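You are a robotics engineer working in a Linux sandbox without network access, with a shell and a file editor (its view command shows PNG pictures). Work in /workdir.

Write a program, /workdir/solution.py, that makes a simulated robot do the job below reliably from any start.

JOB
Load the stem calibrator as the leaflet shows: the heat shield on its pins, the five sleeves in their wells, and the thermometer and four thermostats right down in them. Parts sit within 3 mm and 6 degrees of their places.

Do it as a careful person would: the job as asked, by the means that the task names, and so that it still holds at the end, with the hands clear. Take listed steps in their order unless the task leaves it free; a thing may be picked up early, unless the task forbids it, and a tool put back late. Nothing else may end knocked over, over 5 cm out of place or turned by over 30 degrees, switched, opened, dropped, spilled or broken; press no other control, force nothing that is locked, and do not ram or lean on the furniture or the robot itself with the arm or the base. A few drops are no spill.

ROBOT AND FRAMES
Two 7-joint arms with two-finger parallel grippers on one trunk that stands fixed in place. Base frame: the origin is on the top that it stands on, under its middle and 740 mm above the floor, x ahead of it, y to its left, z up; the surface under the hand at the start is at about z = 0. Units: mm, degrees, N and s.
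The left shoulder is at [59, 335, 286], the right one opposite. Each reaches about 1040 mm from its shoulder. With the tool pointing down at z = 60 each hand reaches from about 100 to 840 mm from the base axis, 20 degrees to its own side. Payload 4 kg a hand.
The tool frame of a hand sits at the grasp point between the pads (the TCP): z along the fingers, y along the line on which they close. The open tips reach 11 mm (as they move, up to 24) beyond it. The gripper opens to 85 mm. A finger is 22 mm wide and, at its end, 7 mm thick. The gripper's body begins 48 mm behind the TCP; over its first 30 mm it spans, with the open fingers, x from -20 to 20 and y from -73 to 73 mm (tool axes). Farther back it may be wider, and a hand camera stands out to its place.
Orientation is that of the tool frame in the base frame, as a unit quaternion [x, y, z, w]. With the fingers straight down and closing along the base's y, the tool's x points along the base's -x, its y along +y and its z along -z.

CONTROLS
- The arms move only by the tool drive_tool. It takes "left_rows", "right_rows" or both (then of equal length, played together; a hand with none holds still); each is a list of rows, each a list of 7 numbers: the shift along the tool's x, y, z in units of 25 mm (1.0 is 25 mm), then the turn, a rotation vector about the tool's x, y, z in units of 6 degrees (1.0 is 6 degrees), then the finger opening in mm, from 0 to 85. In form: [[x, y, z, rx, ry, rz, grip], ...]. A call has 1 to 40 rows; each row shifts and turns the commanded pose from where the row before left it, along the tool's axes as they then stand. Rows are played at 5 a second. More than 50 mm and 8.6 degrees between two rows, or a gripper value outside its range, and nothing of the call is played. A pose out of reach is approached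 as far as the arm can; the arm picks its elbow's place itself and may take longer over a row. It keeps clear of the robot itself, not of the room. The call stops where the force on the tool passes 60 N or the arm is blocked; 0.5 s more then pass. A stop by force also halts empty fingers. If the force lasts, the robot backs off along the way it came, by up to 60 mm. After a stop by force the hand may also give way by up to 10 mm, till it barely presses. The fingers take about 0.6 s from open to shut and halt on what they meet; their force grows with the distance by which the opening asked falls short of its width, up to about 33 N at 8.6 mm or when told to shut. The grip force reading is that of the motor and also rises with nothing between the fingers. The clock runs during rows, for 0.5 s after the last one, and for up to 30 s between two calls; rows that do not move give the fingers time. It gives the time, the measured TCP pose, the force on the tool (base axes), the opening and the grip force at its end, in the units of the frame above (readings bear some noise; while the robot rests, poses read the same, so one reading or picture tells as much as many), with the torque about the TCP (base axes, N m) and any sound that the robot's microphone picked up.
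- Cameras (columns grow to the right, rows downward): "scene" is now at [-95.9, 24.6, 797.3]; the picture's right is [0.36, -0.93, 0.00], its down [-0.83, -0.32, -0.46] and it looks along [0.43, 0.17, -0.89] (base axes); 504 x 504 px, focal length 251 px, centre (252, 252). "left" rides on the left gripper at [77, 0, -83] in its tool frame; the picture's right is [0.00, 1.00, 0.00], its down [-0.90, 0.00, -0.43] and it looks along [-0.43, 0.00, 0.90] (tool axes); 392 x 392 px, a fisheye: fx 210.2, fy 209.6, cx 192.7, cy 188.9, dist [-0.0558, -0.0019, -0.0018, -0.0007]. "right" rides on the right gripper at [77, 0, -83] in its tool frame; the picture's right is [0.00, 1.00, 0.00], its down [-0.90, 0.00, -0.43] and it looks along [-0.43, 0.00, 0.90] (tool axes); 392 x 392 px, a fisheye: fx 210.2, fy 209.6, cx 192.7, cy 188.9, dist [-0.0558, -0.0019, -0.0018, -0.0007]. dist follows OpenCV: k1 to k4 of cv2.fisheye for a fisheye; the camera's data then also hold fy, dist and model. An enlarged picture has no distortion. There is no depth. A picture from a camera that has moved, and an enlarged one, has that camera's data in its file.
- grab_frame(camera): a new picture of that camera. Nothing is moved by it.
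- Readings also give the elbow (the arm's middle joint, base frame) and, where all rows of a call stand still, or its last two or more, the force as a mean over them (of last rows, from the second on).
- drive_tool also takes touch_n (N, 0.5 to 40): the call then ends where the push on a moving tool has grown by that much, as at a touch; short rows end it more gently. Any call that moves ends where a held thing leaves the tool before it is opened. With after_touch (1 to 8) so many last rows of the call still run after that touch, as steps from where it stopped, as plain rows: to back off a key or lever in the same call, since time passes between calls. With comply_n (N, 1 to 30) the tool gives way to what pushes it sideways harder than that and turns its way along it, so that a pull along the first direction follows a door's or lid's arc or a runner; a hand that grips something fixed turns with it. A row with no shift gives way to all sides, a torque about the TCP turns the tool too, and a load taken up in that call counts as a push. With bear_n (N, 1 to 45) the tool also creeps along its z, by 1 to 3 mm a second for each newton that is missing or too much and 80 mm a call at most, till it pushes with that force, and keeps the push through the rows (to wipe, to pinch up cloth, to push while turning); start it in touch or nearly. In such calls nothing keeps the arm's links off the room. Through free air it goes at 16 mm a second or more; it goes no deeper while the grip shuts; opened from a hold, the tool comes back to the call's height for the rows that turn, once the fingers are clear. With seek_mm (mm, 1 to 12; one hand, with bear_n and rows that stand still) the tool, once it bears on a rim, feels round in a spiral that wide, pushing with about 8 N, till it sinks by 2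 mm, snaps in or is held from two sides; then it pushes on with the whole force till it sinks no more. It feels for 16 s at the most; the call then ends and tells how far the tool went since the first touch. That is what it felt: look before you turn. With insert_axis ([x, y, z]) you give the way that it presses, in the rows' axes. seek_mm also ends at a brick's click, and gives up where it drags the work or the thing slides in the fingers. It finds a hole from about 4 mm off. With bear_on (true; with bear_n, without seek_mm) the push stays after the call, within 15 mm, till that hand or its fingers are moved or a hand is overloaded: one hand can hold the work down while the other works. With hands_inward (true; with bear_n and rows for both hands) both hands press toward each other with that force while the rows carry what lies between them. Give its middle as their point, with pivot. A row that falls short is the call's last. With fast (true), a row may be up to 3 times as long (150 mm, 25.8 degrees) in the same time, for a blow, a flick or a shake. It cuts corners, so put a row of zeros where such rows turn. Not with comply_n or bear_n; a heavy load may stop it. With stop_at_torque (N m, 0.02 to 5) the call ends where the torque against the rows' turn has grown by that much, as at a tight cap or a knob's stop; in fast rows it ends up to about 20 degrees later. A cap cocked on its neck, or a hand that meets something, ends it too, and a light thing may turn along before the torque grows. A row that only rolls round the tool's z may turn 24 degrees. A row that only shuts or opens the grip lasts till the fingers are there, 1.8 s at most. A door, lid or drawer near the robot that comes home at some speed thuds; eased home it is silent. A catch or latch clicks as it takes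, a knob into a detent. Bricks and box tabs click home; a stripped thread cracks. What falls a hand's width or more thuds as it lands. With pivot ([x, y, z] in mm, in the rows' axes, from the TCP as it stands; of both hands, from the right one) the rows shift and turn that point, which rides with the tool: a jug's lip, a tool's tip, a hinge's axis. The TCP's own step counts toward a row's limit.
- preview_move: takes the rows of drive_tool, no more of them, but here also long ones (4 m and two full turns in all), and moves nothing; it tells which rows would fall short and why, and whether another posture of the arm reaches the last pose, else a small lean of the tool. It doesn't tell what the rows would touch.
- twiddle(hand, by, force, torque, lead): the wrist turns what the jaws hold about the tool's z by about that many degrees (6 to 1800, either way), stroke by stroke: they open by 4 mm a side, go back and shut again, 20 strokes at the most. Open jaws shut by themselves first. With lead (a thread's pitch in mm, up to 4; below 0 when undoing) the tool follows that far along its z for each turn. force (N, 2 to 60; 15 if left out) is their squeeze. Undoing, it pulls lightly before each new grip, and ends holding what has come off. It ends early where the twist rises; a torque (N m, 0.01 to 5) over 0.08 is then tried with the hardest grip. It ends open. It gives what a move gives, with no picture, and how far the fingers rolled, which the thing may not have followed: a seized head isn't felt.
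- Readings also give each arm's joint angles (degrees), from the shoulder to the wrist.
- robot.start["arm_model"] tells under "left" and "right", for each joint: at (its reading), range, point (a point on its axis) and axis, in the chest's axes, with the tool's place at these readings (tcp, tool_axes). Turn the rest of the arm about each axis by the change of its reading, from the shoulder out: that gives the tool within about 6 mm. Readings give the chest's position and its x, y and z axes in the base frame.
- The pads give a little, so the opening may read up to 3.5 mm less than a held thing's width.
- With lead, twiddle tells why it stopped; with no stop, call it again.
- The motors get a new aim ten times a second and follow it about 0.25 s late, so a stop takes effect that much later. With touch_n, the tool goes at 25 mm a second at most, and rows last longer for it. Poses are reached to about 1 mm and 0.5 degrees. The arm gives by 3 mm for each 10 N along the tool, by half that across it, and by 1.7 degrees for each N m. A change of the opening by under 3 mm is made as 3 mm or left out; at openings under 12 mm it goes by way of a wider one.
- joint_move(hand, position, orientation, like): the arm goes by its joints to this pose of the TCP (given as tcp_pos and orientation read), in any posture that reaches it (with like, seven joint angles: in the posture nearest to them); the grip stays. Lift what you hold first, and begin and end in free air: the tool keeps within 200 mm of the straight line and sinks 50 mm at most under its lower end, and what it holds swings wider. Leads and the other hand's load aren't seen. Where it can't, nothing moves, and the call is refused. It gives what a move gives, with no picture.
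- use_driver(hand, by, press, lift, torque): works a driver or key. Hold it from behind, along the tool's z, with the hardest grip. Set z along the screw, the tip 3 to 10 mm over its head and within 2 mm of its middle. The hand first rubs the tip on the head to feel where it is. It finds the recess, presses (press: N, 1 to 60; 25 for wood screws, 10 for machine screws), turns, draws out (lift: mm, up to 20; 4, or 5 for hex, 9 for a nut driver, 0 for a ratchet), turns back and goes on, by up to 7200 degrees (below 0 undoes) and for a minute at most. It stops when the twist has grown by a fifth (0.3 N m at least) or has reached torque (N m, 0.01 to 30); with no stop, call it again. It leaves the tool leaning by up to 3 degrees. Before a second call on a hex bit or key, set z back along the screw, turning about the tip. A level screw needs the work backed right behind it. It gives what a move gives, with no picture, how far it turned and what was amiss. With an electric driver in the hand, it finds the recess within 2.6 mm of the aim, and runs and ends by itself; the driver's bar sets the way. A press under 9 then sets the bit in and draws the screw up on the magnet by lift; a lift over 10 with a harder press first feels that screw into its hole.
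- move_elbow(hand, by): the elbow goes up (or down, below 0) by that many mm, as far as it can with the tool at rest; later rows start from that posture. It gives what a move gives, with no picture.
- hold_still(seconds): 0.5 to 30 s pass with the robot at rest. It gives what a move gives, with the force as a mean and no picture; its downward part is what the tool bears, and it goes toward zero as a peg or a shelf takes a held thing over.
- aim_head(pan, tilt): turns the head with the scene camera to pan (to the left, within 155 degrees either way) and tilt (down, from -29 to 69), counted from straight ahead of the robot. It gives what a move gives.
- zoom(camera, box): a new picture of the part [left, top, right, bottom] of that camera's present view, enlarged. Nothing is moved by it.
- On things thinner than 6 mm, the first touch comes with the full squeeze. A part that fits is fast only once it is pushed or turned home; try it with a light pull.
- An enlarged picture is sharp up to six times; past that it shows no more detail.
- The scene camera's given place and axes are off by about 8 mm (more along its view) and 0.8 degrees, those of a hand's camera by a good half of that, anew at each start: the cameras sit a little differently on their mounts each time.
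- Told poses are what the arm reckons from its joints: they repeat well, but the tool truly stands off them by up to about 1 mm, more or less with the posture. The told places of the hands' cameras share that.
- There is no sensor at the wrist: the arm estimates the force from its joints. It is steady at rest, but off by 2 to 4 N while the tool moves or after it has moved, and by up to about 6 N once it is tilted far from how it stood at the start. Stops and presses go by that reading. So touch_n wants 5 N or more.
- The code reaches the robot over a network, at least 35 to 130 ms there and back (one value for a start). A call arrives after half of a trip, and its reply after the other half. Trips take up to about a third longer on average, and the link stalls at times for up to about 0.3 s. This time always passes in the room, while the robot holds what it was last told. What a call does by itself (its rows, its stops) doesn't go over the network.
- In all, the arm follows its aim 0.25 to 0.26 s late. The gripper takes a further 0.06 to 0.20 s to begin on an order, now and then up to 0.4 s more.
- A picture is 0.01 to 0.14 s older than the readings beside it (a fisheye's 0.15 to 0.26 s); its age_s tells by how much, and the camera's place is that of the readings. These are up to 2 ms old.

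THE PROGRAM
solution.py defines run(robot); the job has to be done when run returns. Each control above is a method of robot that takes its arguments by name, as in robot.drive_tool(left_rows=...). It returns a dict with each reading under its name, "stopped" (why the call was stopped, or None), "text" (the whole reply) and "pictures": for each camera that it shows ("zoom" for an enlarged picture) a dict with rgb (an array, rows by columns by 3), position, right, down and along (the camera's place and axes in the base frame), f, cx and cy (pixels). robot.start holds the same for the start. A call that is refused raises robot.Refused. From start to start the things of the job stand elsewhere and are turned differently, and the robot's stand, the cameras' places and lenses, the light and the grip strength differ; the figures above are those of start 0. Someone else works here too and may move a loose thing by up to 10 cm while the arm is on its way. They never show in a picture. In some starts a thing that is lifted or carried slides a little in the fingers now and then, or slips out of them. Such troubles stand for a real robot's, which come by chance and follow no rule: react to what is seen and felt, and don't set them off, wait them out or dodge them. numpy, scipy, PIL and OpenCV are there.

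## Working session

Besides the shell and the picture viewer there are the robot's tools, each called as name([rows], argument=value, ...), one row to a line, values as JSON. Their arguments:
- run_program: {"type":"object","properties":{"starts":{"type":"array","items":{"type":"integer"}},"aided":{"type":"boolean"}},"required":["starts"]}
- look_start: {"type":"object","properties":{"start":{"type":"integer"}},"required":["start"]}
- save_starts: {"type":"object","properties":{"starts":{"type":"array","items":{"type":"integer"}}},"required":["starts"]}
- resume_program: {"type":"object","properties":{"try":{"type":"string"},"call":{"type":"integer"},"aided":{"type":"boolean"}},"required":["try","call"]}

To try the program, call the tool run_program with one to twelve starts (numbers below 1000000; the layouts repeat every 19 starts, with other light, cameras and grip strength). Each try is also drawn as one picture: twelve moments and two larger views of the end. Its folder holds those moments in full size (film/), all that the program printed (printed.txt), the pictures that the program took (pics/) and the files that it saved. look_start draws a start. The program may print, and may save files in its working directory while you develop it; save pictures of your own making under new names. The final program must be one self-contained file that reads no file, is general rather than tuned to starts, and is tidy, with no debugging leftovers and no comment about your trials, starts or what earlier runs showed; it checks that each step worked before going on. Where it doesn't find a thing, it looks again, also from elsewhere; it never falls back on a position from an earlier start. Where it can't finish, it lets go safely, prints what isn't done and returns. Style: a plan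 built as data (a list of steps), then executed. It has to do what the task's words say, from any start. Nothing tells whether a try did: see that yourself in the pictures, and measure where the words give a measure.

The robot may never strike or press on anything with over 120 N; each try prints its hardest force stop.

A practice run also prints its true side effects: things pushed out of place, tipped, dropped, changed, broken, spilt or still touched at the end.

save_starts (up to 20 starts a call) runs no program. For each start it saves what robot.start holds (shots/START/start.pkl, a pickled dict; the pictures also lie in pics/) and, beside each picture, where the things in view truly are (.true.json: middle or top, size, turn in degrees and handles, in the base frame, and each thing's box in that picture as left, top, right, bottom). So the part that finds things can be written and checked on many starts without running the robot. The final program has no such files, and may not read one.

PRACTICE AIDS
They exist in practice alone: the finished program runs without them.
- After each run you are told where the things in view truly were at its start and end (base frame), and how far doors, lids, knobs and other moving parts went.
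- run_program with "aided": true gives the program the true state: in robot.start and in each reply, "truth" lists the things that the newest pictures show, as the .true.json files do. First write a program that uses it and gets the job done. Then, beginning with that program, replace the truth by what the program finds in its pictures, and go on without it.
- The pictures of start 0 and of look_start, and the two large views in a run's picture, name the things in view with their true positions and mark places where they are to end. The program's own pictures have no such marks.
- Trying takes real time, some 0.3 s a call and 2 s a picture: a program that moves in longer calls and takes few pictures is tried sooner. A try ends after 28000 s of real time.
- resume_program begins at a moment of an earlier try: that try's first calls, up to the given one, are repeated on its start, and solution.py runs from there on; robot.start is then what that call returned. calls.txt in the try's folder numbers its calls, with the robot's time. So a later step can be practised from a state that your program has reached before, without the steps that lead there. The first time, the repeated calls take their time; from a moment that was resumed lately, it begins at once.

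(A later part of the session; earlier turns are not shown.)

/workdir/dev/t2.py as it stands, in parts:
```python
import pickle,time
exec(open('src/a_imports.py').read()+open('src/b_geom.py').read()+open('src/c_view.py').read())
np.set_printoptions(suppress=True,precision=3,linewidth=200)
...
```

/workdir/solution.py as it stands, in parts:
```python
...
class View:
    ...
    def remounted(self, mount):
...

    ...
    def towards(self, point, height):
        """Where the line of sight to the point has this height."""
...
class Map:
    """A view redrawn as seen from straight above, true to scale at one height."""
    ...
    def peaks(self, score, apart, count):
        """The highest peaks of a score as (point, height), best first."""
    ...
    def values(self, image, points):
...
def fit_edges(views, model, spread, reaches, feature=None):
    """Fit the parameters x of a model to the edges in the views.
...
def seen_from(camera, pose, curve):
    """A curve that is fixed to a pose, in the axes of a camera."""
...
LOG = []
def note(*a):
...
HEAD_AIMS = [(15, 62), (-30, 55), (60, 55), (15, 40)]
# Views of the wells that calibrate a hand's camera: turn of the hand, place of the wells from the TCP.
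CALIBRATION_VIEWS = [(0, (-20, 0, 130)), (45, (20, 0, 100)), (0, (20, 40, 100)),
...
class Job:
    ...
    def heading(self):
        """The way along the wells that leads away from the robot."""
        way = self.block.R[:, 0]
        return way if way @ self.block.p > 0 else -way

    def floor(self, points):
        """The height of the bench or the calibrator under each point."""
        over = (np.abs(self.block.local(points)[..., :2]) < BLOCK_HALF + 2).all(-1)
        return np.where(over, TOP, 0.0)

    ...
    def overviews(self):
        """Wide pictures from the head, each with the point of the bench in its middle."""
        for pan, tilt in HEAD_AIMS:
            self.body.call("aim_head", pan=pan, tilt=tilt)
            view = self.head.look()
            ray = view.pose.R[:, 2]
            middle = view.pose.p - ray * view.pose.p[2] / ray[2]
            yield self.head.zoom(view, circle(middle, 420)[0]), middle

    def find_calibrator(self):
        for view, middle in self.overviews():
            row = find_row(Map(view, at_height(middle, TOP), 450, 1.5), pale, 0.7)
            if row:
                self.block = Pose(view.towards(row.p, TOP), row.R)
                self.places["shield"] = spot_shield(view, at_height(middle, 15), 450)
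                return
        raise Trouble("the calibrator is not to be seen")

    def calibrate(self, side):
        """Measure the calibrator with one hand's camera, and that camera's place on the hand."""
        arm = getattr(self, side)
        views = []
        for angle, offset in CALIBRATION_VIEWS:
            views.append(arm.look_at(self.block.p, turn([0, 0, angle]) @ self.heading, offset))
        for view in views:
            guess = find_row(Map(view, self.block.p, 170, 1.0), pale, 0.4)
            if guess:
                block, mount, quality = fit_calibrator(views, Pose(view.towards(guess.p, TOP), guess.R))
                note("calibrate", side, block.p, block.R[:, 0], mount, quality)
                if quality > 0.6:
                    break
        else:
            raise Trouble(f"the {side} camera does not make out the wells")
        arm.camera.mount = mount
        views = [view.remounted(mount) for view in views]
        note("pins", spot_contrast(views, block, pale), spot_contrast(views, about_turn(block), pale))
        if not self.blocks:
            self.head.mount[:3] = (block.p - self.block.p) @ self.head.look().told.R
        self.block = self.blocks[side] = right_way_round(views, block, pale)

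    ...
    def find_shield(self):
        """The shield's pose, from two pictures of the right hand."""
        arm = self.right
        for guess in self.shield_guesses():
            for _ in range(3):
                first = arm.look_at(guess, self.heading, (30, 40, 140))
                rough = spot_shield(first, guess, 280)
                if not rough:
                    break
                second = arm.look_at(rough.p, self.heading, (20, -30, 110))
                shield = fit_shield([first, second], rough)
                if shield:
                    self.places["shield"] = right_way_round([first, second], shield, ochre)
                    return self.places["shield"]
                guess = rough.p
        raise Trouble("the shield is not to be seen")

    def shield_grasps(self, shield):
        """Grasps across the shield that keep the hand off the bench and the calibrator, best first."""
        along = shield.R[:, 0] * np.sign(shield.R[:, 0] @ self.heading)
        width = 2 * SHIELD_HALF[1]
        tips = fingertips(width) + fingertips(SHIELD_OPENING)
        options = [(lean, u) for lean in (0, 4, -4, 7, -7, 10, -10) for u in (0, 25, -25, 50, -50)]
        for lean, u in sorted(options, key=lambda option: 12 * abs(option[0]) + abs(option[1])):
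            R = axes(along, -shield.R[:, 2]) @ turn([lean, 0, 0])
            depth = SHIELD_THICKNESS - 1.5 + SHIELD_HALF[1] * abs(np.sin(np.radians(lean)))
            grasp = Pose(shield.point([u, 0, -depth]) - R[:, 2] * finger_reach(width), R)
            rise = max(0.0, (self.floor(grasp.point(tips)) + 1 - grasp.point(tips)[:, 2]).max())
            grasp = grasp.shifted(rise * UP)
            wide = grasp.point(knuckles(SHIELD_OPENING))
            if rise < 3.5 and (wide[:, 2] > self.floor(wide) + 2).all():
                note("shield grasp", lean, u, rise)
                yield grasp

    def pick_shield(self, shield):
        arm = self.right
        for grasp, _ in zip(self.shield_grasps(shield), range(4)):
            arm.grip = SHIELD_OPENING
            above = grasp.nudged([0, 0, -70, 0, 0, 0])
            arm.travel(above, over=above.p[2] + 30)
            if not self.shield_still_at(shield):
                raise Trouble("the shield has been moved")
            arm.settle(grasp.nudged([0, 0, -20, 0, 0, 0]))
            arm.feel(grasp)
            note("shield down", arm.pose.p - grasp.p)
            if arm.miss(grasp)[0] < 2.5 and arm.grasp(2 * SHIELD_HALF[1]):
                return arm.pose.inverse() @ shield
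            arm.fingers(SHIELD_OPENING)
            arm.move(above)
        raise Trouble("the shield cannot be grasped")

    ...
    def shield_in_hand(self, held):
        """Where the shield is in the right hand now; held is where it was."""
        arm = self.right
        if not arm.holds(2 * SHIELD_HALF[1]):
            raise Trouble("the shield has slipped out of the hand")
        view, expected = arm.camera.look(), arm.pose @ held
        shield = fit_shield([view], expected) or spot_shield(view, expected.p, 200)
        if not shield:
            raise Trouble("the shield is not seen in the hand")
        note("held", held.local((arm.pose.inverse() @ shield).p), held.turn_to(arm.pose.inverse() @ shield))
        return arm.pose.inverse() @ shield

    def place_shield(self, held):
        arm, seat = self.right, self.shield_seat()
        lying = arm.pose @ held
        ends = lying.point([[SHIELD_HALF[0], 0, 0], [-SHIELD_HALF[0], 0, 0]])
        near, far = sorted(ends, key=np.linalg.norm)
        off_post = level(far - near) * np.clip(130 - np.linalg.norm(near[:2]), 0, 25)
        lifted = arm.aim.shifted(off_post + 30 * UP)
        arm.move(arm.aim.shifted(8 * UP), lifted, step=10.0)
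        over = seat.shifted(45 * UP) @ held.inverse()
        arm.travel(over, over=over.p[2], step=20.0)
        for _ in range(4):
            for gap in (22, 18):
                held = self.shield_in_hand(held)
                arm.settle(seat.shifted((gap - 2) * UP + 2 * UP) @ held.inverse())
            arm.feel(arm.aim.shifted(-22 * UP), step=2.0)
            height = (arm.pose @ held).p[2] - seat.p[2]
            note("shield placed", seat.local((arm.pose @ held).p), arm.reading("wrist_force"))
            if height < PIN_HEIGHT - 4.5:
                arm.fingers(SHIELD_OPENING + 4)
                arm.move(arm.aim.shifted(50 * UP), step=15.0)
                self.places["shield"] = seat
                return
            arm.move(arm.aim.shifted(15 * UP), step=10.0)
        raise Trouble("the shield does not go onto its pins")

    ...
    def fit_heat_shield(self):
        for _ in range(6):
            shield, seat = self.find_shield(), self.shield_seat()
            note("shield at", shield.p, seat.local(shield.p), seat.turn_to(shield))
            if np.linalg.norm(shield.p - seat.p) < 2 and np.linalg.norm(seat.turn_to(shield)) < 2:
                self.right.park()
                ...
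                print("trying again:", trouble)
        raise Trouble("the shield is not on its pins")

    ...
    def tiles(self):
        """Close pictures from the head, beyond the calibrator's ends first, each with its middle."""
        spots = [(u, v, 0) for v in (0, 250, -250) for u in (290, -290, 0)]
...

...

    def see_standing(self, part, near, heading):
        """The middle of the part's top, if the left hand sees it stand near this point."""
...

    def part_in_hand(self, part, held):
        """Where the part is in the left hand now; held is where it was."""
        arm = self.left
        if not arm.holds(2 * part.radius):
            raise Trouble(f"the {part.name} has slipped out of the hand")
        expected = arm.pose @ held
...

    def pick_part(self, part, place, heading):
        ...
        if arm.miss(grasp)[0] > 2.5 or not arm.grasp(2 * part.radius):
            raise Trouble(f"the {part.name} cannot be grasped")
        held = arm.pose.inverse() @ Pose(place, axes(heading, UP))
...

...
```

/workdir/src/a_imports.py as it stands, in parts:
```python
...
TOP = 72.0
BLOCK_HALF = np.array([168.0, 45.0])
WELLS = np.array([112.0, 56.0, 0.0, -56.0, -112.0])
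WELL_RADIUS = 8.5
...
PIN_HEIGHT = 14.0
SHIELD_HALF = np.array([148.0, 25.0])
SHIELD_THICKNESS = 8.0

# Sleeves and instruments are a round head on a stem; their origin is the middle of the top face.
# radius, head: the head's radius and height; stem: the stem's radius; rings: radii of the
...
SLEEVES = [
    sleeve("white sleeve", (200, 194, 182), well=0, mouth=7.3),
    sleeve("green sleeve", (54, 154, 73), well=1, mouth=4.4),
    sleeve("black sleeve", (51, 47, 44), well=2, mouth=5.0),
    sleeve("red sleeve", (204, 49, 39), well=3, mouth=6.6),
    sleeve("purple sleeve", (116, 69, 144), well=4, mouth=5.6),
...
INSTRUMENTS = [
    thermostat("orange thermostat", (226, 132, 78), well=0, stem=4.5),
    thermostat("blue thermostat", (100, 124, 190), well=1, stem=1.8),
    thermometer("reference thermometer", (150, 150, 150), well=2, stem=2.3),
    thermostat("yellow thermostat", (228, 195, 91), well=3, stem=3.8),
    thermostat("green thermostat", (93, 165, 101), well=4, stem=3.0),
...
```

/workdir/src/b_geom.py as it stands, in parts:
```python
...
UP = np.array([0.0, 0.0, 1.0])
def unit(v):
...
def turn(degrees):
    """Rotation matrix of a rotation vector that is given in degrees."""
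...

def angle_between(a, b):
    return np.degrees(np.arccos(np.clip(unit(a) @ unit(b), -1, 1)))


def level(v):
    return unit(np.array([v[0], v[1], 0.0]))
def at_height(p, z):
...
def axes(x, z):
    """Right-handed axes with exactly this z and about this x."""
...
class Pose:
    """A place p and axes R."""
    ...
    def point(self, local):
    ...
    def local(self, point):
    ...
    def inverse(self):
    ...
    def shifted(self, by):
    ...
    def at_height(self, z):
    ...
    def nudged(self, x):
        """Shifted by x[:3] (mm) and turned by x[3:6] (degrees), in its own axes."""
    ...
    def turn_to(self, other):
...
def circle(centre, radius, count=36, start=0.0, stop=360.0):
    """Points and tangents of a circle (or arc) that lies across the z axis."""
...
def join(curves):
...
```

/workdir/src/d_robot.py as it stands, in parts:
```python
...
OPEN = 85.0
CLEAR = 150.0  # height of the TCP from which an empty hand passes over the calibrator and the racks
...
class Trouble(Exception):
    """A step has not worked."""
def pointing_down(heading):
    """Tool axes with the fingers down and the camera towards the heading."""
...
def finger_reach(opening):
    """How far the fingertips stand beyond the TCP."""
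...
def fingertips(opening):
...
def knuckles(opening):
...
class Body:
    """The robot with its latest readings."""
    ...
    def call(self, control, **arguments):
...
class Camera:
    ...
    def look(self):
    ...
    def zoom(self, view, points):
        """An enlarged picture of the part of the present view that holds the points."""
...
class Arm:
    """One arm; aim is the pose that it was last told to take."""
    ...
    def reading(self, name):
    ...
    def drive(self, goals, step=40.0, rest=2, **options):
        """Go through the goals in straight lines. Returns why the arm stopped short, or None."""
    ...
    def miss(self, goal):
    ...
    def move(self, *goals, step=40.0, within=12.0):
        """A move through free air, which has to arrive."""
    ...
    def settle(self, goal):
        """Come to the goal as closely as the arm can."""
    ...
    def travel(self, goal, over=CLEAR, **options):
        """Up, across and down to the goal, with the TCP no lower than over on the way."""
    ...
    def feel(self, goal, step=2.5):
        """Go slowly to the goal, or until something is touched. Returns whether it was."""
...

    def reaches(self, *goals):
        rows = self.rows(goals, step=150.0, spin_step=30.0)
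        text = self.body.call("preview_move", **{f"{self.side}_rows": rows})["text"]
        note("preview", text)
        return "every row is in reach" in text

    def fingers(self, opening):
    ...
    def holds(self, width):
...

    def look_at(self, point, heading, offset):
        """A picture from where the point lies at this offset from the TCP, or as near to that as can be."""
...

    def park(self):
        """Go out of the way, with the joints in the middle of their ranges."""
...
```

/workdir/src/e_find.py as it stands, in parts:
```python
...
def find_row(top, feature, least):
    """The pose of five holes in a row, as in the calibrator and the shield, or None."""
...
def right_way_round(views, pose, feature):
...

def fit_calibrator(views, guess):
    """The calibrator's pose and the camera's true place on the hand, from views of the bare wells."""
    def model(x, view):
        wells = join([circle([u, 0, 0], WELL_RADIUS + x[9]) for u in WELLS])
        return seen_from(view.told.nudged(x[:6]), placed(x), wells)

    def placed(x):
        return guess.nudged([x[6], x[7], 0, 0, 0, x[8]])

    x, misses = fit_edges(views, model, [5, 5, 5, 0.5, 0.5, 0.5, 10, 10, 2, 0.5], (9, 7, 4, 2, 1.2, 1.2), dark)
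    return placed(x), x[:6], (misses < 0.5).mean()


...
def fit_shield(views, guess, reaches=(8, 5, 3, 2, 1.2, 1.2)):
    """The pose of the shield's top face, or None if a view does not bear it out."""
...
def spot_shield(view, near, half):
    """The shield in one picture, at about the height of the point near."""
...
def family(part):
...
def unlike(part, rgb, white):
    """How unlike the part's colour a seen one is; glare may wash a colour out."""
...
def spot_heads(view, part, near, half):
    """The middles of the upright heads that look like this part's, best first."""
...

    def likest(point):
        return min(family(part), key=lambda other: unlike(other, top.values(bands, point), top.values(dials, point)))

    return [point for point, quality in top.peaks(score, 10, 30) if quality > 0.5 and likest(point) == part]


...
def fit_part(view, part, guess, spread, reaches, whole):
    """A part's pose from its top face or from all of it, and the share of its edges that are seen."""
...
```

View /workdir/tmp/a.png

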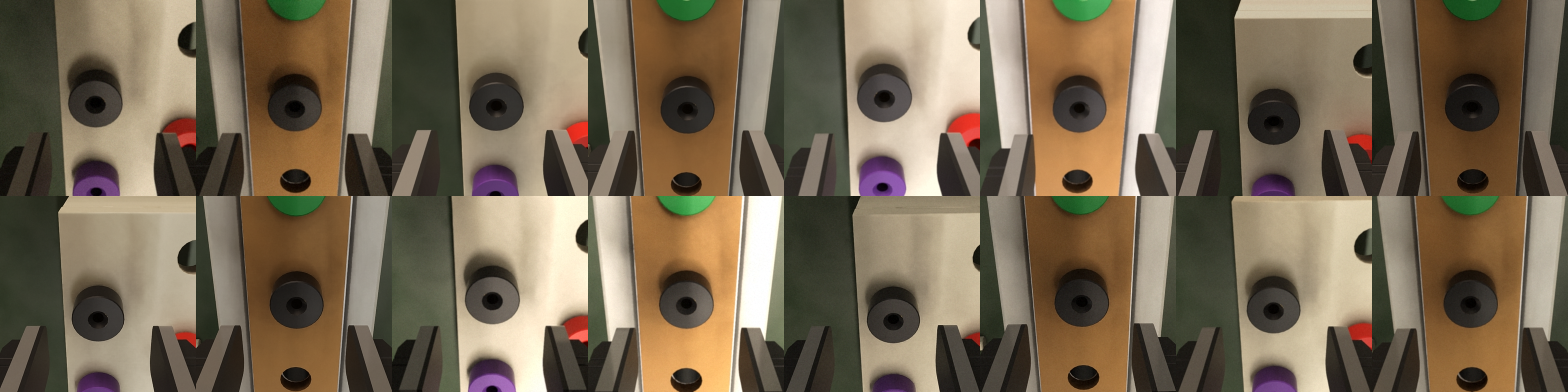

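```bash
cd /workdir && cp -r src tmp/src_v1 && python3 - <<'E'
import re
def sub(f,a,b):
    s=open(f).read(); assert s.count(a)==1,(f,a,s.count(a)); open(f,'w').write(s.replace(a,b))
sub('src/a_imports.py','(51, 47, 44)','(60, 56, 52)')
sub('src/a_imports.py','SHIELD_THICKNESS = 8.0\n','SHIELD_THICKNESS = 8.0\nRACK_TOP = 65.0\n')
sub('src/b_geom.py','''def angle_between(a, b):
    return np.degrees(np.arccos(np.clip(unit(a) @ unit(b), -1, 1)))


''','')
sub('src/e_find.py','''def fit_calibrator(views, guess):
    """The calibrator's pose and the camera's true place on the hand, from views of the bare wells."""
    def model(x, view):
        wells = join([circle([u, 0, 0], WELL_RADIUS + x[9]) for u in WELLS])
        return seen_from(view.told.nudged(x[:6]), placed(x), wells)

    def placed(x):
        return guess.nudged([x[6], x[7], 0, 0, 0, x[8]])

    x, misses = fit_edges(views, model, [5, 5, 5, 0.5, 0.5, 0.5, 10, 10, 2, 0.5], (9, 7, 4, 2, 1.2, 1.2), dark)
    return placed(x), x[:6], (misses < 0.5).mean()
''','''def fit_calibrator(views, guess, mount):
    """The calibrator's pose and the camera's true place on the hand, from views of the bare wells."""
    def model(x, view):
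        wells = join([circle([u, 0, 0], WELL_RADIUS + x[9]) for u in WELLS])
        return seen_from(view.told.nudged(mount + x[:6]), placed(x), wells)

    def placed(x):
        return guess.nudged([x[6], x[7], 0, 0, 0, x[8]])

    x, misses = fit_edges(views, model, [5, 5, 8, 0.5, 0.5, 0.5, 10, 10, 2, 0.5], (9, 7, 4, 2, 1.2, 1.2), dark)
    return placed(x), mount + x[:6], (misses < 0.5).mean()
''')
sub('src/e_find.py','''    def likest(point):
        return min(family(part), key=lambda other: unlike(other, top.values(bands, point), top.values(dials, point)))

    return [point for point, quality in top.peaks(score, 10, 30) if quality > 0.5 and likest(point) == part]
''','''    def doubt(point):
        band, dial = top.values(bands, point), top.values(dials, point)
        return unlike(part, band, dial) - min(unlike(other, band, dial) for other in family(part) if other != part)

    heads = [(doubt(point) - quality, point) for point, quality in top.peaks(score, 10, 30)
             if quality > 0.5 and doubt(point) < 0.1]
    return [point for _, point in sorted(heads, key=lambda head: head[0])]
''')
sub('src/d_robot.py','''    def reaches(self, *goals):
        rows = self.rows(goals, step=150.0, spin_step=30.0)
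        text = self.body.call("preview_move", **{f"{self.side}_rows": rows})["text"]
        note("preview", text)
        return "every row is in reach" in text
''','''    def seek(self):
        """Feel round for the hole under what the hand holds, and press it in."""
        down = [float(v) for v in -UP @ self.aim.R]
        self.drive([], rest=3, bear_n=10, seek_mm=3, insert_axis=down)
        self.aim = self.pose

    def reaches(self, *goals):
        rows = self.rows(goals, step=150.0, spin_step=30.0)
        return "every row is in reach" in self.body.call("preview_move", **{f"{self.side}_rows": rows})["text"]
''')
sub('src/d_robot.py','''    def look_at(self, point, heading, offset):''','''    def let_go(self):
        """Set down whatever the hand still holds, and open it."""
        width = self.reading("gripper_width")
        if width > self.grip + 8:
            self.feel(self.aim.at_height(20), step=5.0)
        self.fingers(min(max(width + 14, self.grip), OPEN))

    def look_at(self, point, heading, offset):''')
E
cat > src/f_job.py <<'E'


# ---------------------------------------------------------------- the job

HEAD_AIMS = [(15, 62), (-30, 55), (60, 55), (15, 40)]
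# Views of the wells that calibrate a hand's camera: turn of the hand, place of the wells from the TCP.
CALIBRATION_VIEWS = [(0, (-20, 0, 130)), (45, (20, 0, 100)), (0, (20, 40, 100)),
                     (0, (20, -40, 100)), (-45, (20, 0, 100))]
SHIELD_WIDTH = 2 * SHIELD_HALF[1]
SHIELD_OPENING = SHIELD_WIDTH + 8
CARRY = 128.0  # height of a stem's tip while it is carried
ATTEMPTS = 6


def opening_for(part):
    return 2 * part.radius + 14


class Job:
    def __init__(self, robot):
        self.body = Body(robot)
        self.head = Camera(self.body, "scene")
        self.left, self.right = Arm(self.body, "left"), Arm(self.body, "right")
        self.block = None  # the calibrator, as last measured
        self.blocks = {}   # the calibrator as each arm reckons it
        self.shield = None  # where the shield was last seen or put
        self.places = {}   # the same for the top of each part
        self.racks = {}    # the middle of the rack in which each part stood

    @property
    def heading(self):
        """The way along the wells that leads away from the robot."""
        way = self.block.R[:, 0]
        return way if way @ self.block.p > 0 else -way

    def floor(self, points):
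        """The height of the bench or the calibrator under each point."""
        over = (np.abs(self.block.local(points)[..., :2]) < BLOCK_HALF + 2).all(-1)
        return np.where(over, TOP, 0.0)

    def clear_hands(self):
        for arm in (self.right, self.left):
            arm.park()

    # ---- the calibrator

    def overviews(self):
        """Wide pictures from the head, each with the point of the bench in its middle."""
        for pan, tilt in HEAD_AIMS:
            self.body.call("aim_head", pan=pan, tilt=tilt)
            view = self.head.look()
            middle = view.towards(view.pose.point(UP), 0.0)
            yield self.head.zoom(view, circle(middle, 420)[0]), middle

    def find_calibrator(self):
        for view, middle in self.overviews():
            row = find_row(Map(view, at_height(middle, TOP), 450, 1.5), pale, 0.7)
            if row:
                self.block = Pose(view.towards(row.p, TOP), row.R)
                self.shield = spot_shield(view, at_height(middle, 15), 450)
                return
        raise Trouble("the calibrator is not to be seen")

    def calibrate(self, side):
        """Measure the calibrator with one hand's camera, and that camera's place on the hand."""
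        arm = getattr(self, side)
        self.clear_hands()
        views = [arm.look_at(self.block.p, turn([0, 0, angle]) @ self.heading, offset)
                 for angle, offset in CALIBRATION_VIEWS]
        for view in views:
            row = find_row(Map(view, self.block.p, 170, 1.0), pale, 0.4)
            if row:
                mount = np.array([0, 0, (TOP - row.p[2]) / view.told.R[2, 2], 0, 0, 0])
                block, mount, quality = fit_calibrator(views, row.shifted(mount[2] * view.told.R[:, 2]), mount)
                note("calibrate", side, block.p, block.R[:, 0], mount, quality, (TOP - row.p[2]) / view.told.R[2, 2])
                if quality > 0.6:
                    break
        else:
            raise Trouble(f"the {side} camera does not make out the wells")
        if not self.blocks:
            self.head.mount[:3] = (block.p - self.block.p) @ self.head.look().told.R
        arm.camera.mount = mount
        self.block = self.blocks[side] = right_way_round([view.remounted(mount) for view in views], block, pale)

    # ---- the shield

    def shield_seat(self):
        return self.blocks["right"].shifted(SHIELD_THICKNESS * UP)

    def shield_guesses(self):
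        if self.shield:
            yield self.shield.p
        self.clear_hands()
        for view, middle in self.overviews():
            for height in (15, TOP + 15):
                shield = spot_shield(view, at_height(middle, height), 450)
                if shield:
                    yield shield.p

    def find_shield(self):
        """The shield's pose, from two pictures of the right hand."""
        arm = self.right
        for guess in self.shield_guesses():
            for _ in range(3):
                first = arm.look_at(guess, self.heading, (30, 40, 140))
                rough = spot_shield(first, guess, 280)
                if not rough:
                    break
                second = arm.look_at(rough.p, self.heading, (20, -30, 110))
                shield = fit_shield([first, second], rough)
                if shield:
                    self.shield = right_way_round([first, second], shield, ochre)
                    return self.shield
                guess = rough.p
        raise Trouble("the shield is not to be seen")

    def shield_grasps(self, shield):
        """Grasps across the shield that keep the hand off the bench and the calibrator, best first."""
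        along = shield.R[:, 0] * np.sign(shield.R[:, 0] @ self.heading)
        tips = fingertips(SHIELD_WIDTH) + fingertips(SHIELD_OPENING)
        options = [(lean, u) for lean in (0, 4, -4, 7, -7, 10, -10, 13, -13) for u in (0, 30, -30, 60, -60)]
        tried = set()
        for lean, u in sorted(options, key=lambda option: 12 * abs(option[0]) + abs(option[1])):
            R = axes(along, -shield.R[:, 2]) @ turn([lean, 0, 0])
            depth = SHIELD_THICKNESS - 1.5 + SHIELD_HALF[1] * abs(np.sin(np.radians(lean)))
            grasp = Pose(shield.point([u, 0, -depth]) - R[:, 2] * finger_reach(SHIELD_WIDTH), R)
            rise = max(0.0, (self.floor(grasp.point(tips)) + 1 - grasp.point(tips)[:, 2]).max())
            grasp = grasp.shifted(rise * UP)
            wide = grasp.point(knuckles(SHIELD_OPENING))
            if u in tried or rise > 3.5 or (wide[:, 2] < self.floor(wide) + 2).any():
                continue
            near = grasp.nudged([0, 0, -14, 0, 0, 0])
            way_in = near.shifted(56 * UP), near, grasp
            if self.right.reaches(*way_in):
                note("shield grasp", lean, u, rise)
                tried.add(u)
                yield way_in

    def pick_shield(self, shield):
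        """Grasp the shield. Returns its pose in the hand."""
        arm = self.right
        for above, near, grasp in self.shield_grasps(shield):
            arm.grip = SHIELD_OPENING
            arm.travel(above, over=above.p[2] + 30)
            now = fit_shield([arm.camera.look()], shield, (3, 2, 1.2))
            if not now or np.linalg.norm(now.p - shield.p) > 2.5:
                raise Trouble("the shield is not where it was")
            if not arm.feel(near, step=5.0):
                arm.settle(near)
                arm.feel(grasp)
            note("shield down", arm.pose.p - grasp.p)
            if arm.miss(grasp)[0] < 2.5 and arm.grasp(SHIELD_WIDTH):
                return arm.pose.inverse() @ shield
            arm.fingers(SHIELD_OPENING)
            arm.move(above, step=15.0)
        raise Trouble("the shield cannot be grasped")

    def shield_in_hand(self, held):
        """Where the shield is in the right hand now; held is where it was."""
        arm = self.right
        if not arm.holds(SHIELD_WIDTH):
            raise Trouble("the shield has slipped out of the hand")
        view, expected = arm.camera.look(), arm.pose @ held
        shield = fit_shield([view], expected) or spot_shield(view, expected.p, 200)
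        if not shield:
            raise Trouble("the shield is not seen in the hand")
        note("held", held.local((arm.pose.inverse() @ shield).p), held.turn_to(arm.pose.inverse() @ shield))
        return arm.pose.inverse() @ shield

    def place_shield(self, held):
        """Lift the shield clear of the robot's trunk and the calibrator, and lower it onto the pins."""
        arm, seat = self.right, self.shield_seat()
        ends = (arm.pose @ held).point([[SHIELD_HALF[0], 0, 0], [-SHIELD_HALF[0], 0, 0]])
        near, far = sorted(ends, key=np.linalg.norm)
        off_trunk = level(far - near) * np.clip(130 - np.linalg.norm(near[:2]), 0, 25)
        arm.move(arm.aim.shifted(8 * UP), arm.aim.shifted(off_trunk + 30 * UP), step=10.0)
        over = seat.shifted(45 * UP) @ held.inverse()
        arm.travel(over, over=over.p[2], step=20.0)
        for _ in range(4):
            for gap in (PIN_HEIGHT + 8, PIN_HEIGHT + 4):
                held = self.shield_in_hand(held)
                arm.settle(seat.shifted(gap * UP) @ held.inverse())
            arm.feel(arm.aim.shifted(-(PIN_HEIGHT + 8) * UP), step=2.0)
            note("shield placed", seat.local((arm.pose @ held).p), arm.reading("wrist_force"))
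            if (arm.pose @ held).p[2] - seat.p[2] < PIN_HEIGHT - 4.5:
                arm.fingers(SHIELD_OPENING + 4)
                self.shield = seat
                return
            arm.move(arm.aim.shifted(15 * UP), step=10.0)
        raise Trouble("the shield does not go onto its pins")

    def fit_heat_shield(self):
        self.left.park()
        for attempts_left in range(ATTEMPTS, -1, -1):
            shield, seat = self.find_shield(), self.shield_seat()
            note("shield at", shield.p, seat.local(shield.p), seat.turn_to(shield))
            if np.linalg.norm(shield.p - seat.p) < 2 and (np.abs(seat.turn_to(shield)) < (5.5, 1.5, 1.5)).all():
                return
            if attempts_left:
                self.attempt(self.right, lambda: self.place_shield(self.pick_shield(shield)))
        raise Trouble("the shield is not on its pins")

    def attempt(self, arm, action):
        """Do something that is checked afterwards and can be done again."""
        try:
            action()
        except Trouble as trouble:
            print("will look again:", trouble)
            note("TROUBLE", trouble, arm.pose.p)
            arm.let_go()

    # ---- finding sleeves and instruments

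    def seat(self, part):
        return at_height(self.blocks["left"].point([WELLS[part.well], 0, 0]), part.seated)

    def close_views(self):
        """Close pictures from the head, beyond the calibrator's ends first, each with its middle."""
        self.clear_hands()
        spots = [(u, v, 0) for v in (0, 250, -250) for u in (290, -290, 0)]
        for pan, tilt in HEAD_AIMS[:2]:
            self.body.call("aim_head", pan=pan, tilt=tilt)
            view = self.head.look()
            for middle in self.block.point(spots):
                yield self.head.zoom(view, circle(middle, 150)[0]), middle

    def find_rack(self, parts):
        """Find with the head where most of these parts stand."""
        for view, middle in self.close_views():
            heads = {part: spot_heads(view, part, at_height(middle, part.racked), 160) for part in parts}
            found = {part: places[0] for part, places in heads.items() if places}
            if len(found) > len(parts) / 2:
                note("rack", len(found))
                self.places.update(found)
                self.racks.update(dict.fromkeys(parts, np.mean(list(found.values()), 0)))
                return
        raise Trouble("the rack is not to be seen")

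    def heading_for(self, part, place):
        """The hand's heading, along the wells if it can be, with which it gets to a part, or None."""
        for angle in (0, -20, 20, -45, 45, -70):
            heading = turn([0, 0, angle]) @ self.heading
            grasp = Pose(place + part.hold * UP, pointing_down(heading))
            if self.left.reaches(grasp.at_height(CLEAR + 20), grasp):
                return heading
        return None

    def part_guesses(self, part):
        """Where the part's top may be: as last known, in its rack, in its well or anywhere."""
        arm = self.left
        if part in self.places:
            yield self.places[part]
        rack = at_height(self.racks[part], part.racked)
        for angle in (0, -45):
            view = arm.look_at(rack, turn([0, 0, angle]) @ self.heading, (0, 0, 130))
            yield from spot_heads(arm.camera.zoom(view, circle(rack, 110)[0]), part, rack, 110)
        yield self.seat(part)
        for view, middle in self.close_views():
            for height in (part.racked, part.seated):
                yield from spot_heads(view, part, at_height(middle, height), 160)

    def find_part(self, part):
        """The part's top as the left hand sees it from above; its x is the hand's heading."""
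        arm = self.left
        arm.grip = opening_for(part)
        for guess in self.part_guesses(part):
            heading = self.heading_for(part, guess)
            if heading is None:
                continue
            view = arm.camera.zoom(arm.look_at(guess, heading, (0, 0, 55)), circle(guess, 45)[0])
            for head in spot_heads(view, part, guess, 35):
                pose, quality = fit_part(view, part, Pose(head, axes(heading, UP)),
                                         [2, 2, 0.1, 0.1, 0.1], (1.5, 0.8), whole=False)
                note("standing", part.name, pose.p - guess, quality)
                if quality > 0.3:
                    self.places[part] = pose.p
                    return pose
            note("NOT SEEN", part.name, guess)
        raise Trouble(f"the {part.name} is not seen standing within reach")

    # ---- loading them

    def pick_part(self, part, pose):
        """Grasp a part by its head and draw it straight up. Returns its pose in the hand."""
        arm = self.left
        grasp = Pose(pose.p + part.hold * UP, pointing_down(pose.R[:, 0]))
        arm.settle(grasp.shifted(22 * UP))
        arm.feel(grasp, step=5.0)
        if arm.miss(grasp)[0] > 2.5 or not arm.grasp(2 * part.radius):
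            raise Trouble(f"the {part.name} cannot be grasped")
        held = arm.pose.inverse() @ pose
        arm.move(arm.aim.shifted((CARRY + part.length - pose.p[2]) * UP), step=12.0)
        return held

    def check_hold(self, part):
        if not self.left.holds(2 * part.radius):
            raise Trouble(f"the {part.name} has slipped out of the hand")

    def part_in_hand(self, part, held):
        """Where the part is in the left hand now; held is where it was."""
        arm = self.left
        self.check_hold(part)
        expected = arm.pose @ held
        outline = np.vstack([circle([0, 0, 0], part.radius + 12)[0], circle([0, 0, -part.length], 25)[0]])
        view = arm.camera.zoom(arm.camera.look(), expected.point(outline))

        def fit(drop, tilt):
            guess = expected.nudged([0, 0, -drop, 0, tilt, 0])
            return fit_part(view, part, guess, [3, 1, 3, 1, 5], (3, 2, 1.2, 0.8, 0.6), whole=True)

        pose, quality = fit(0, 0)
        note("in hand", part.name, expected.local(pose.p), expected.turn_to(pose), quality)
        if quality < 0.65:
            pose, quality = max((fit(drop, tilt) for drop in (0, 4, 8, -4) for tilt in (0, 6, -6, 12, -12)),
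                                key=lambda result: result[1])
            note("IN HAND AGAIN", part.name, expected.local(pose.p), expected.turn_to(pose), quality)
        return arm.pose.inverse() @ pose

    def lower_part(self, part, held, height):
        """Lower the held part by feel. Returns whether its top has come down to this height."""
        arm = self.left

        def gap():
            return (arm.pose @ held).p[2] - height

        for _ in range(3):
            arm.feel(arm.aim.shifted(-(gap() + 6) * UP))
            self.check_hold(part)
            note("down", gap(), arm.reading("wrist_force"))
            if gap() < 2.5:
                return True
            arm.seek()
            note("SOUGHT", gap(), arm.body.readings["text"][:300])
        return gap() < 2.5

    def put_part(self, part, held, place, mouth):
        """Put the held part into a hole, so that its top is at the place. Returns whether it went in."""
        arm = self.left
        goal = Pose(place, axes(arm.aim.R[:, 0], UP))
        for _ in range(3):
            arm.travel(goal.at_height(CARRY + part.length) @ held.inverse(), step=25.0)
            held = self.part_in_hand(part, held)
            arm.settle(goal.at_height(mouth + part.length + 3) @ held.inverse())
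            if self.lower_part(part, held, place[2]):
                arm.fingers(opening_for(part))
                self.places[part] = place
                return True
        return False

    def move_part(self, part, pose):
        """Take the part to its well, or back to the rack if it will not go in."""
        held = self.pick_part(part, pose)
        mouth = TOP + SHIELD_THICKNESS if part in SLEEVES else SLEEVES[part.well].seated
        if not self.put_part(part, held, self.seat(part), mouth):
            self.put_part(part, held, pose.p, RACK_TOP)
            raise Trouble(f"the {part.name} does not go in")

    def load(self, part):
        for attempts_left in range(ATTEMPTS, -1, -1):
            pose = self.find_part(part)
            if np.linalg.norm(pose.p - self.seat(part)) < 2.5:
                return
            if attempts_left:
                self.attempt(self.left, lambda: self.move_part(part, pose))
        raise Trouble(f"the {part.name} is not in its well")

    def inspect(self):
        """Look the loaded row over from the head, and see to any instrument that does not show there."""
        self.clear_hands()
        self.body.call("aim_head", pan=HEAD_AIMS[0][0], tilt=HEAD_AIMS[0][1])
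        view = self.head.zoom(self.head.look(), circle(self.block.p, 170)[0])
        for part in INSTRUMENTS:
            heads = spot_heads(view, part, self.seat(part), 35)
            note("inspect", part.name, [head - self.seat(part) for head in heads])
            if not any(np.linalg.norm(head - self.seat(part)) < 8 for head in heads):
                self.load(part)
E
cat > src/g_plan.py <<'E'


# ---------------------------------------------------------------- the plan

Step = namedtuple("Step", "title action arguments", defaults=[()])

PLAN = [
    Step("take the hands out of the head's view", Job.clear_hands),
    Step("find the calibrator", Job.find_calibrator),
    Step("measure the wells with the left hand", Job.calibrate, ("left",)),
    Step("measure the wells with the right hand", Job.calibrate, ("right",)),
    Step("put the heat shield on its pins", Job.fit_heat_shield),
    Step("find the sleeves", Job.find_rack, (SLEEVES,)),
    Step("find the instruments", Job.find_rack, (INSTRUMENTS,)),
    *[Step(f"put the {part.name} into its well", Job.load, (part,)) for part in SLEEVES],
    *[Step(f"put the {part.name} into its sleeve", Job.load, (part,)) for part in INSTRUMENTS],
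    Step("look the loaded calibrator over", Job.inspect),
    Step("take the hands clear", Job.clear_hands),
]


def give_up(job, steps, trouble):
    print("Stopped:", trouble)
    for step in steps:
        print("Not done:", step.title)
    for arm in (job.right, job.left):
        try:
            arm.let_go()
            arm.park()
        except Trouble as further:
            print(f"The {arm.side} hand is not clear:", further)


def run(robot):
    job = Job(robot)
    for index, step in enumerate(PLAN):
        try:
            step.action(job, *step.arguments)
        except Trouble as trouble:
            give_up(job, PLAN[index:], trouble)
            return
    print("The calibrator is loaded.")
E
cat > dev/wrap.py <<'E'


_run = run
def run(robot):
    try:
        _run(robot)
    finally:
        open("log.txt", "w").write("\n".join(LOG) + "\n")
E
cat > dev/build.sh <<'E'
#!/bin/bash
cd /workdir
if [ "$1" = final ]; then
  cat $(ls src/*.py | grep -v zdebug) | grep -v '^ *note(' > solution.py
else
  cat src/*.py dev/wrap.py "$@" > solution.py
fi
python3 -m py_compile solution.py && wc -l solution.py
E
chmod +x dev/build.sh; dev/build.sh; grep -n "def park" -A12 src/d_robot.py
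```

```text
1063 solution.py
169:    def park(self):
170-        """Go out of the way, with the joints in the middle of their ranges."""
171-        place, joints = HOMES[self.side]
172-        home = Pose(place, pointing_down(np.array([1.0, 0.0, 0.0])))
173-        if self.miss(home)[0] > 10:
174-            self.travel(Pose(home.p, self.aim.R), within=np.inf)
175-        self.body.call("joint_move", hand=self.side, position=list(place), like=list(joints),
176-                       orientation=Rotation.from_matrix(home.R).as_quat().tolist())
177-        self.aim = self.pose
```

```bash
cd /workdir && python3 - <<'E'
def sub(f,a,b):
    s=open(f).read(); assert s.count(a)==1,(f,a,s.count(a)); open(f,'w').write(s.replace(a,b))
sub('src/d_robot.py','''        width = self.reading("gripper_width")
        if width > self.grip + 8:
            self.feel(self.aim.at_height(20), step=5.0)
        self.fingers(min(max(width + 14, self.grip), OPEN))
''','''        self.fingers(self.grip)
        width = self.reading("gripper_width")
        if width > self.grip + 2:
            self.feel(self.aim.at_height(20), step=5.0)
            self.fingers(min(width + 14, OPEN))
''')
sub('src/d_robot.py','''        if self.miss(home)[0] > 10:
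            self.travel(Pose(home.p, self.aim.R), within=np.inf)
        self.body''','''        if self.miss(home)[0] < 5:
            return
        self.travel(Pose(home.p, self.aim.R), within=np.inf)
        self.body''')
sub('src/f_job.py','view.pose.point(UP)','view.pose.point([0, 0, 1])')
E
cat > dev/x1.py <<'E'

_lower = Job.lower_part
def lower_part(self, part, held, height):
    ok = _lower(self, part, held, height)
    arm = self.left
    z0 = arm.pose.p[2]
    arm.drive([], rest=15, bear_n=40)
    note("BEAR", part.name, arm.pose.p[2] - z0, arm.reading("wrist_force"))
    arm.aim = arm.pose
    return ok
Job.lower_part = lower_part
E
dev/build.sh dev/x1.py
```

```text
1076 solution.py
```

run_program(starts=[2,3], aided=true)

```text
start 2: the program ran to its end; ended at 669 s after 467 calls; force stops 0; side effects: none; picture: runs/017_start2/film.png
truly, at the start (base frame, mm): heat shield middle [186.0, 218.0, 11.0], turned -147.0 degrees; green well sleeve middle [426.0, 244.0, 41.0], turned -135.0 degrees; white well sleeve middle [506.0, 323.0, 41.0], turned -135.0 degrees; red well sleeve middle [466.0, 284.0, 41.0], turned -135.0 degrees; black well sleeve middle [452.0, 337.0, 41.0], turned -135.0 degrees; purple well sleeve middle [412.0, 298.0, 41.0], turned -135.0 degrees; reference thermometer middle [30.0, -152.0, 53.0], turned -135.0 degrees; orange stem thermostat middle [70.0, -112.0, 57.0], turned -135.0 degrees; yellow stem thermostat middle [16.0, -98.0, 57.0], turned -135.0 degrees; blue stem thermostat middle [56.0, -59.0, 57.0], turned -135.0 degrees; green stem thermostat middle [110.0, -73.0, 57.0], turned -135.0 degrees; calibrator leaflet middle [519.0, 5.0, 133.0], turned -127.0 degrees
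truly, at the end (base frame, mm): heat shield middle [262.0, 92.0, 76.0], turned -135.0 degrees; green well sleeve middle [301.0, 132.0, 57.0], turned -135.0 degrees; white well sleeve middle [340.0, 171.0, 57.0], turned -124.0 degrees; red well sleeve middle [222.0, 53.0, 57.0], turned -135.0 degrees; black well sleeve middle [262.0, 92.0, 57.0], turned -131.0 degrees; purple well sleeve middle [183.0, 12.0, 57.0], turned -145.0 degrees; reference thermometer middle [30.0, -152.0, 53.0], turned -135.0 degrees; orange stem thermostat middle [305.0, -15.0, 12.0], turned -136.0 degrees; yellow stem thermostat middle [16.0, -98.0, 57.0], turned -135.0 degrees; blue stem thermostat middle [301.0, 132.0, 74.0], turned -132.0 degrees; green stem thermostat middle [110.0, -73.0, 57.0], turned -135.0 degrees
will look again: the orange thermostat cannot be grasped
will look again: the orange thermostat cannot be grasped
will look again: the orange thermostat cannot be grasped
will look again: the orange thermostat cannot be grasped
will look again: the orange thermostat cannot be grasped
will look again: the left arm does not reach [259.  91. 222.]
will look again: the reference thermometer cannot be grasped
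will look again: the reference thermometer cannot be grasped
will look again: the reference thermometer cannot be grasped
will look again: the reference thermometer cannot be grasped
will look again: the reference thermometer cannot be grasped
Stopped: the reference thermometer is not in its well
Not done: put the reference thermometer into its sleeve
Not done: put the yellow thermostat into its sleeve
Not done: put the green thermostat into its sleeve
Not done: look the loaded calibrator over
Not done: take the hands clear

start 3: the program ran to its end; ended at 138 s after 121 calls; force stops 0; side effects: none; picture: runs/017_start3/film.png
truly, at the start (base frame, mm): heat shield middle [140.0, 165.0, 11.0], turned -117.0 degrees; green well sleeve middle [426.0, 244.0, 41.0], turned -135.0 degrees; white well sleeve middle [506.0, 323.0, 41.0], turned -135.0 degrees; red well sleeve middle [466.0, 284.0, 41.0], turned -135.0 degrees; black well sleeve middle [452.0, 337.0, 41.0], turned -135.0 degrees; purple well sleeve middle [412.0, 298.0, 41.0], turned -135.0 degrees; reference thermometer middle [30.0, -152.0, 53.0], turned -135.0 degrees; orange stem thermostat middle [70.0, -112.0, 57.0], turned -135.0 degrees; yellow stem thermostat middle [16.0, -98.0, 57.0], turned -135.0 degrees; blue stem thermostat middle [56.0, -59.0, 57.0], turned -135.0 degrees; green stem thermostat middle [110.0, -73.0, 57.0], turned -135.0 degrees; calibrator leaflet middle [487.0, -25.0, 133.0], turned -154.0 degrees
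truly, at the end (base frame, mm): heat shield middle [107.0, 237.0, 4.0], turned -118.0 degrees; green well sleeve middle [426.0, 244.0, 41.0], turned -135.0 degrees; white well sleeve middle [506.0, 323.0, 41.0], turned -135.0 degrees; red well sleeve middle [466.0, 284.0, 41.0], turned -135.0 degrees; black well sleeve middle [452.0, 337.0, 41.0], turned -135.0 degrees; purple well sleeve middle [412.0, 298.0, 41.0], turned -135.0 degrees; reference thermometer middle [30.0, -152.0, 53.0], turned -135.0 degrees; orange stem thermostat middle [70.0, -112.0, 57.0], turned -135.0 degrees; yellow stem thermostat middle [16.0, -98.0, 57.0], turned -135.0 degrees; blue stem thermostat middle [56.0, -59.0, 57.0], turned -135.0 degrees; green stem thermostat middle [110.0, -73.0, 57.0], turned -135.0 degrees
will look again: the shield is not where it was
will look again: the right arm does not reach [218.  50. 140.]
will look again: the right arm does not reach [ 77. 185.  92.]
will look again: the right arm does not reach [ 78. 185.  92.]
will look again: the right arm does not reach [ 78. 185.  92.]
will look again: the right arm does not reach [ 78. 185.  92.]
Stopped: the shield is not on its pins
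Not done: put the heat shield on its pins
Not done: find the sleeves
Not done: find the instruments
Not done: put the white sleeve into its well
Not done: put the green sleeve into its well
Not done: put the black sleeve into its well
Not done: put the red sleeve into its well
Not done: put the purple sleeve into its well
Not done: put the orange thermostat into its sleeve
Not done: put the blue thermostat into its sleeve
Not done: put the reference thermometer into its sleeve
Not done: put the yellow thermostat into its sleeve
Not done: put the green thermostat into its sleeve
Not done: look the loaded calibrator over
Not done: take the hands clear
```

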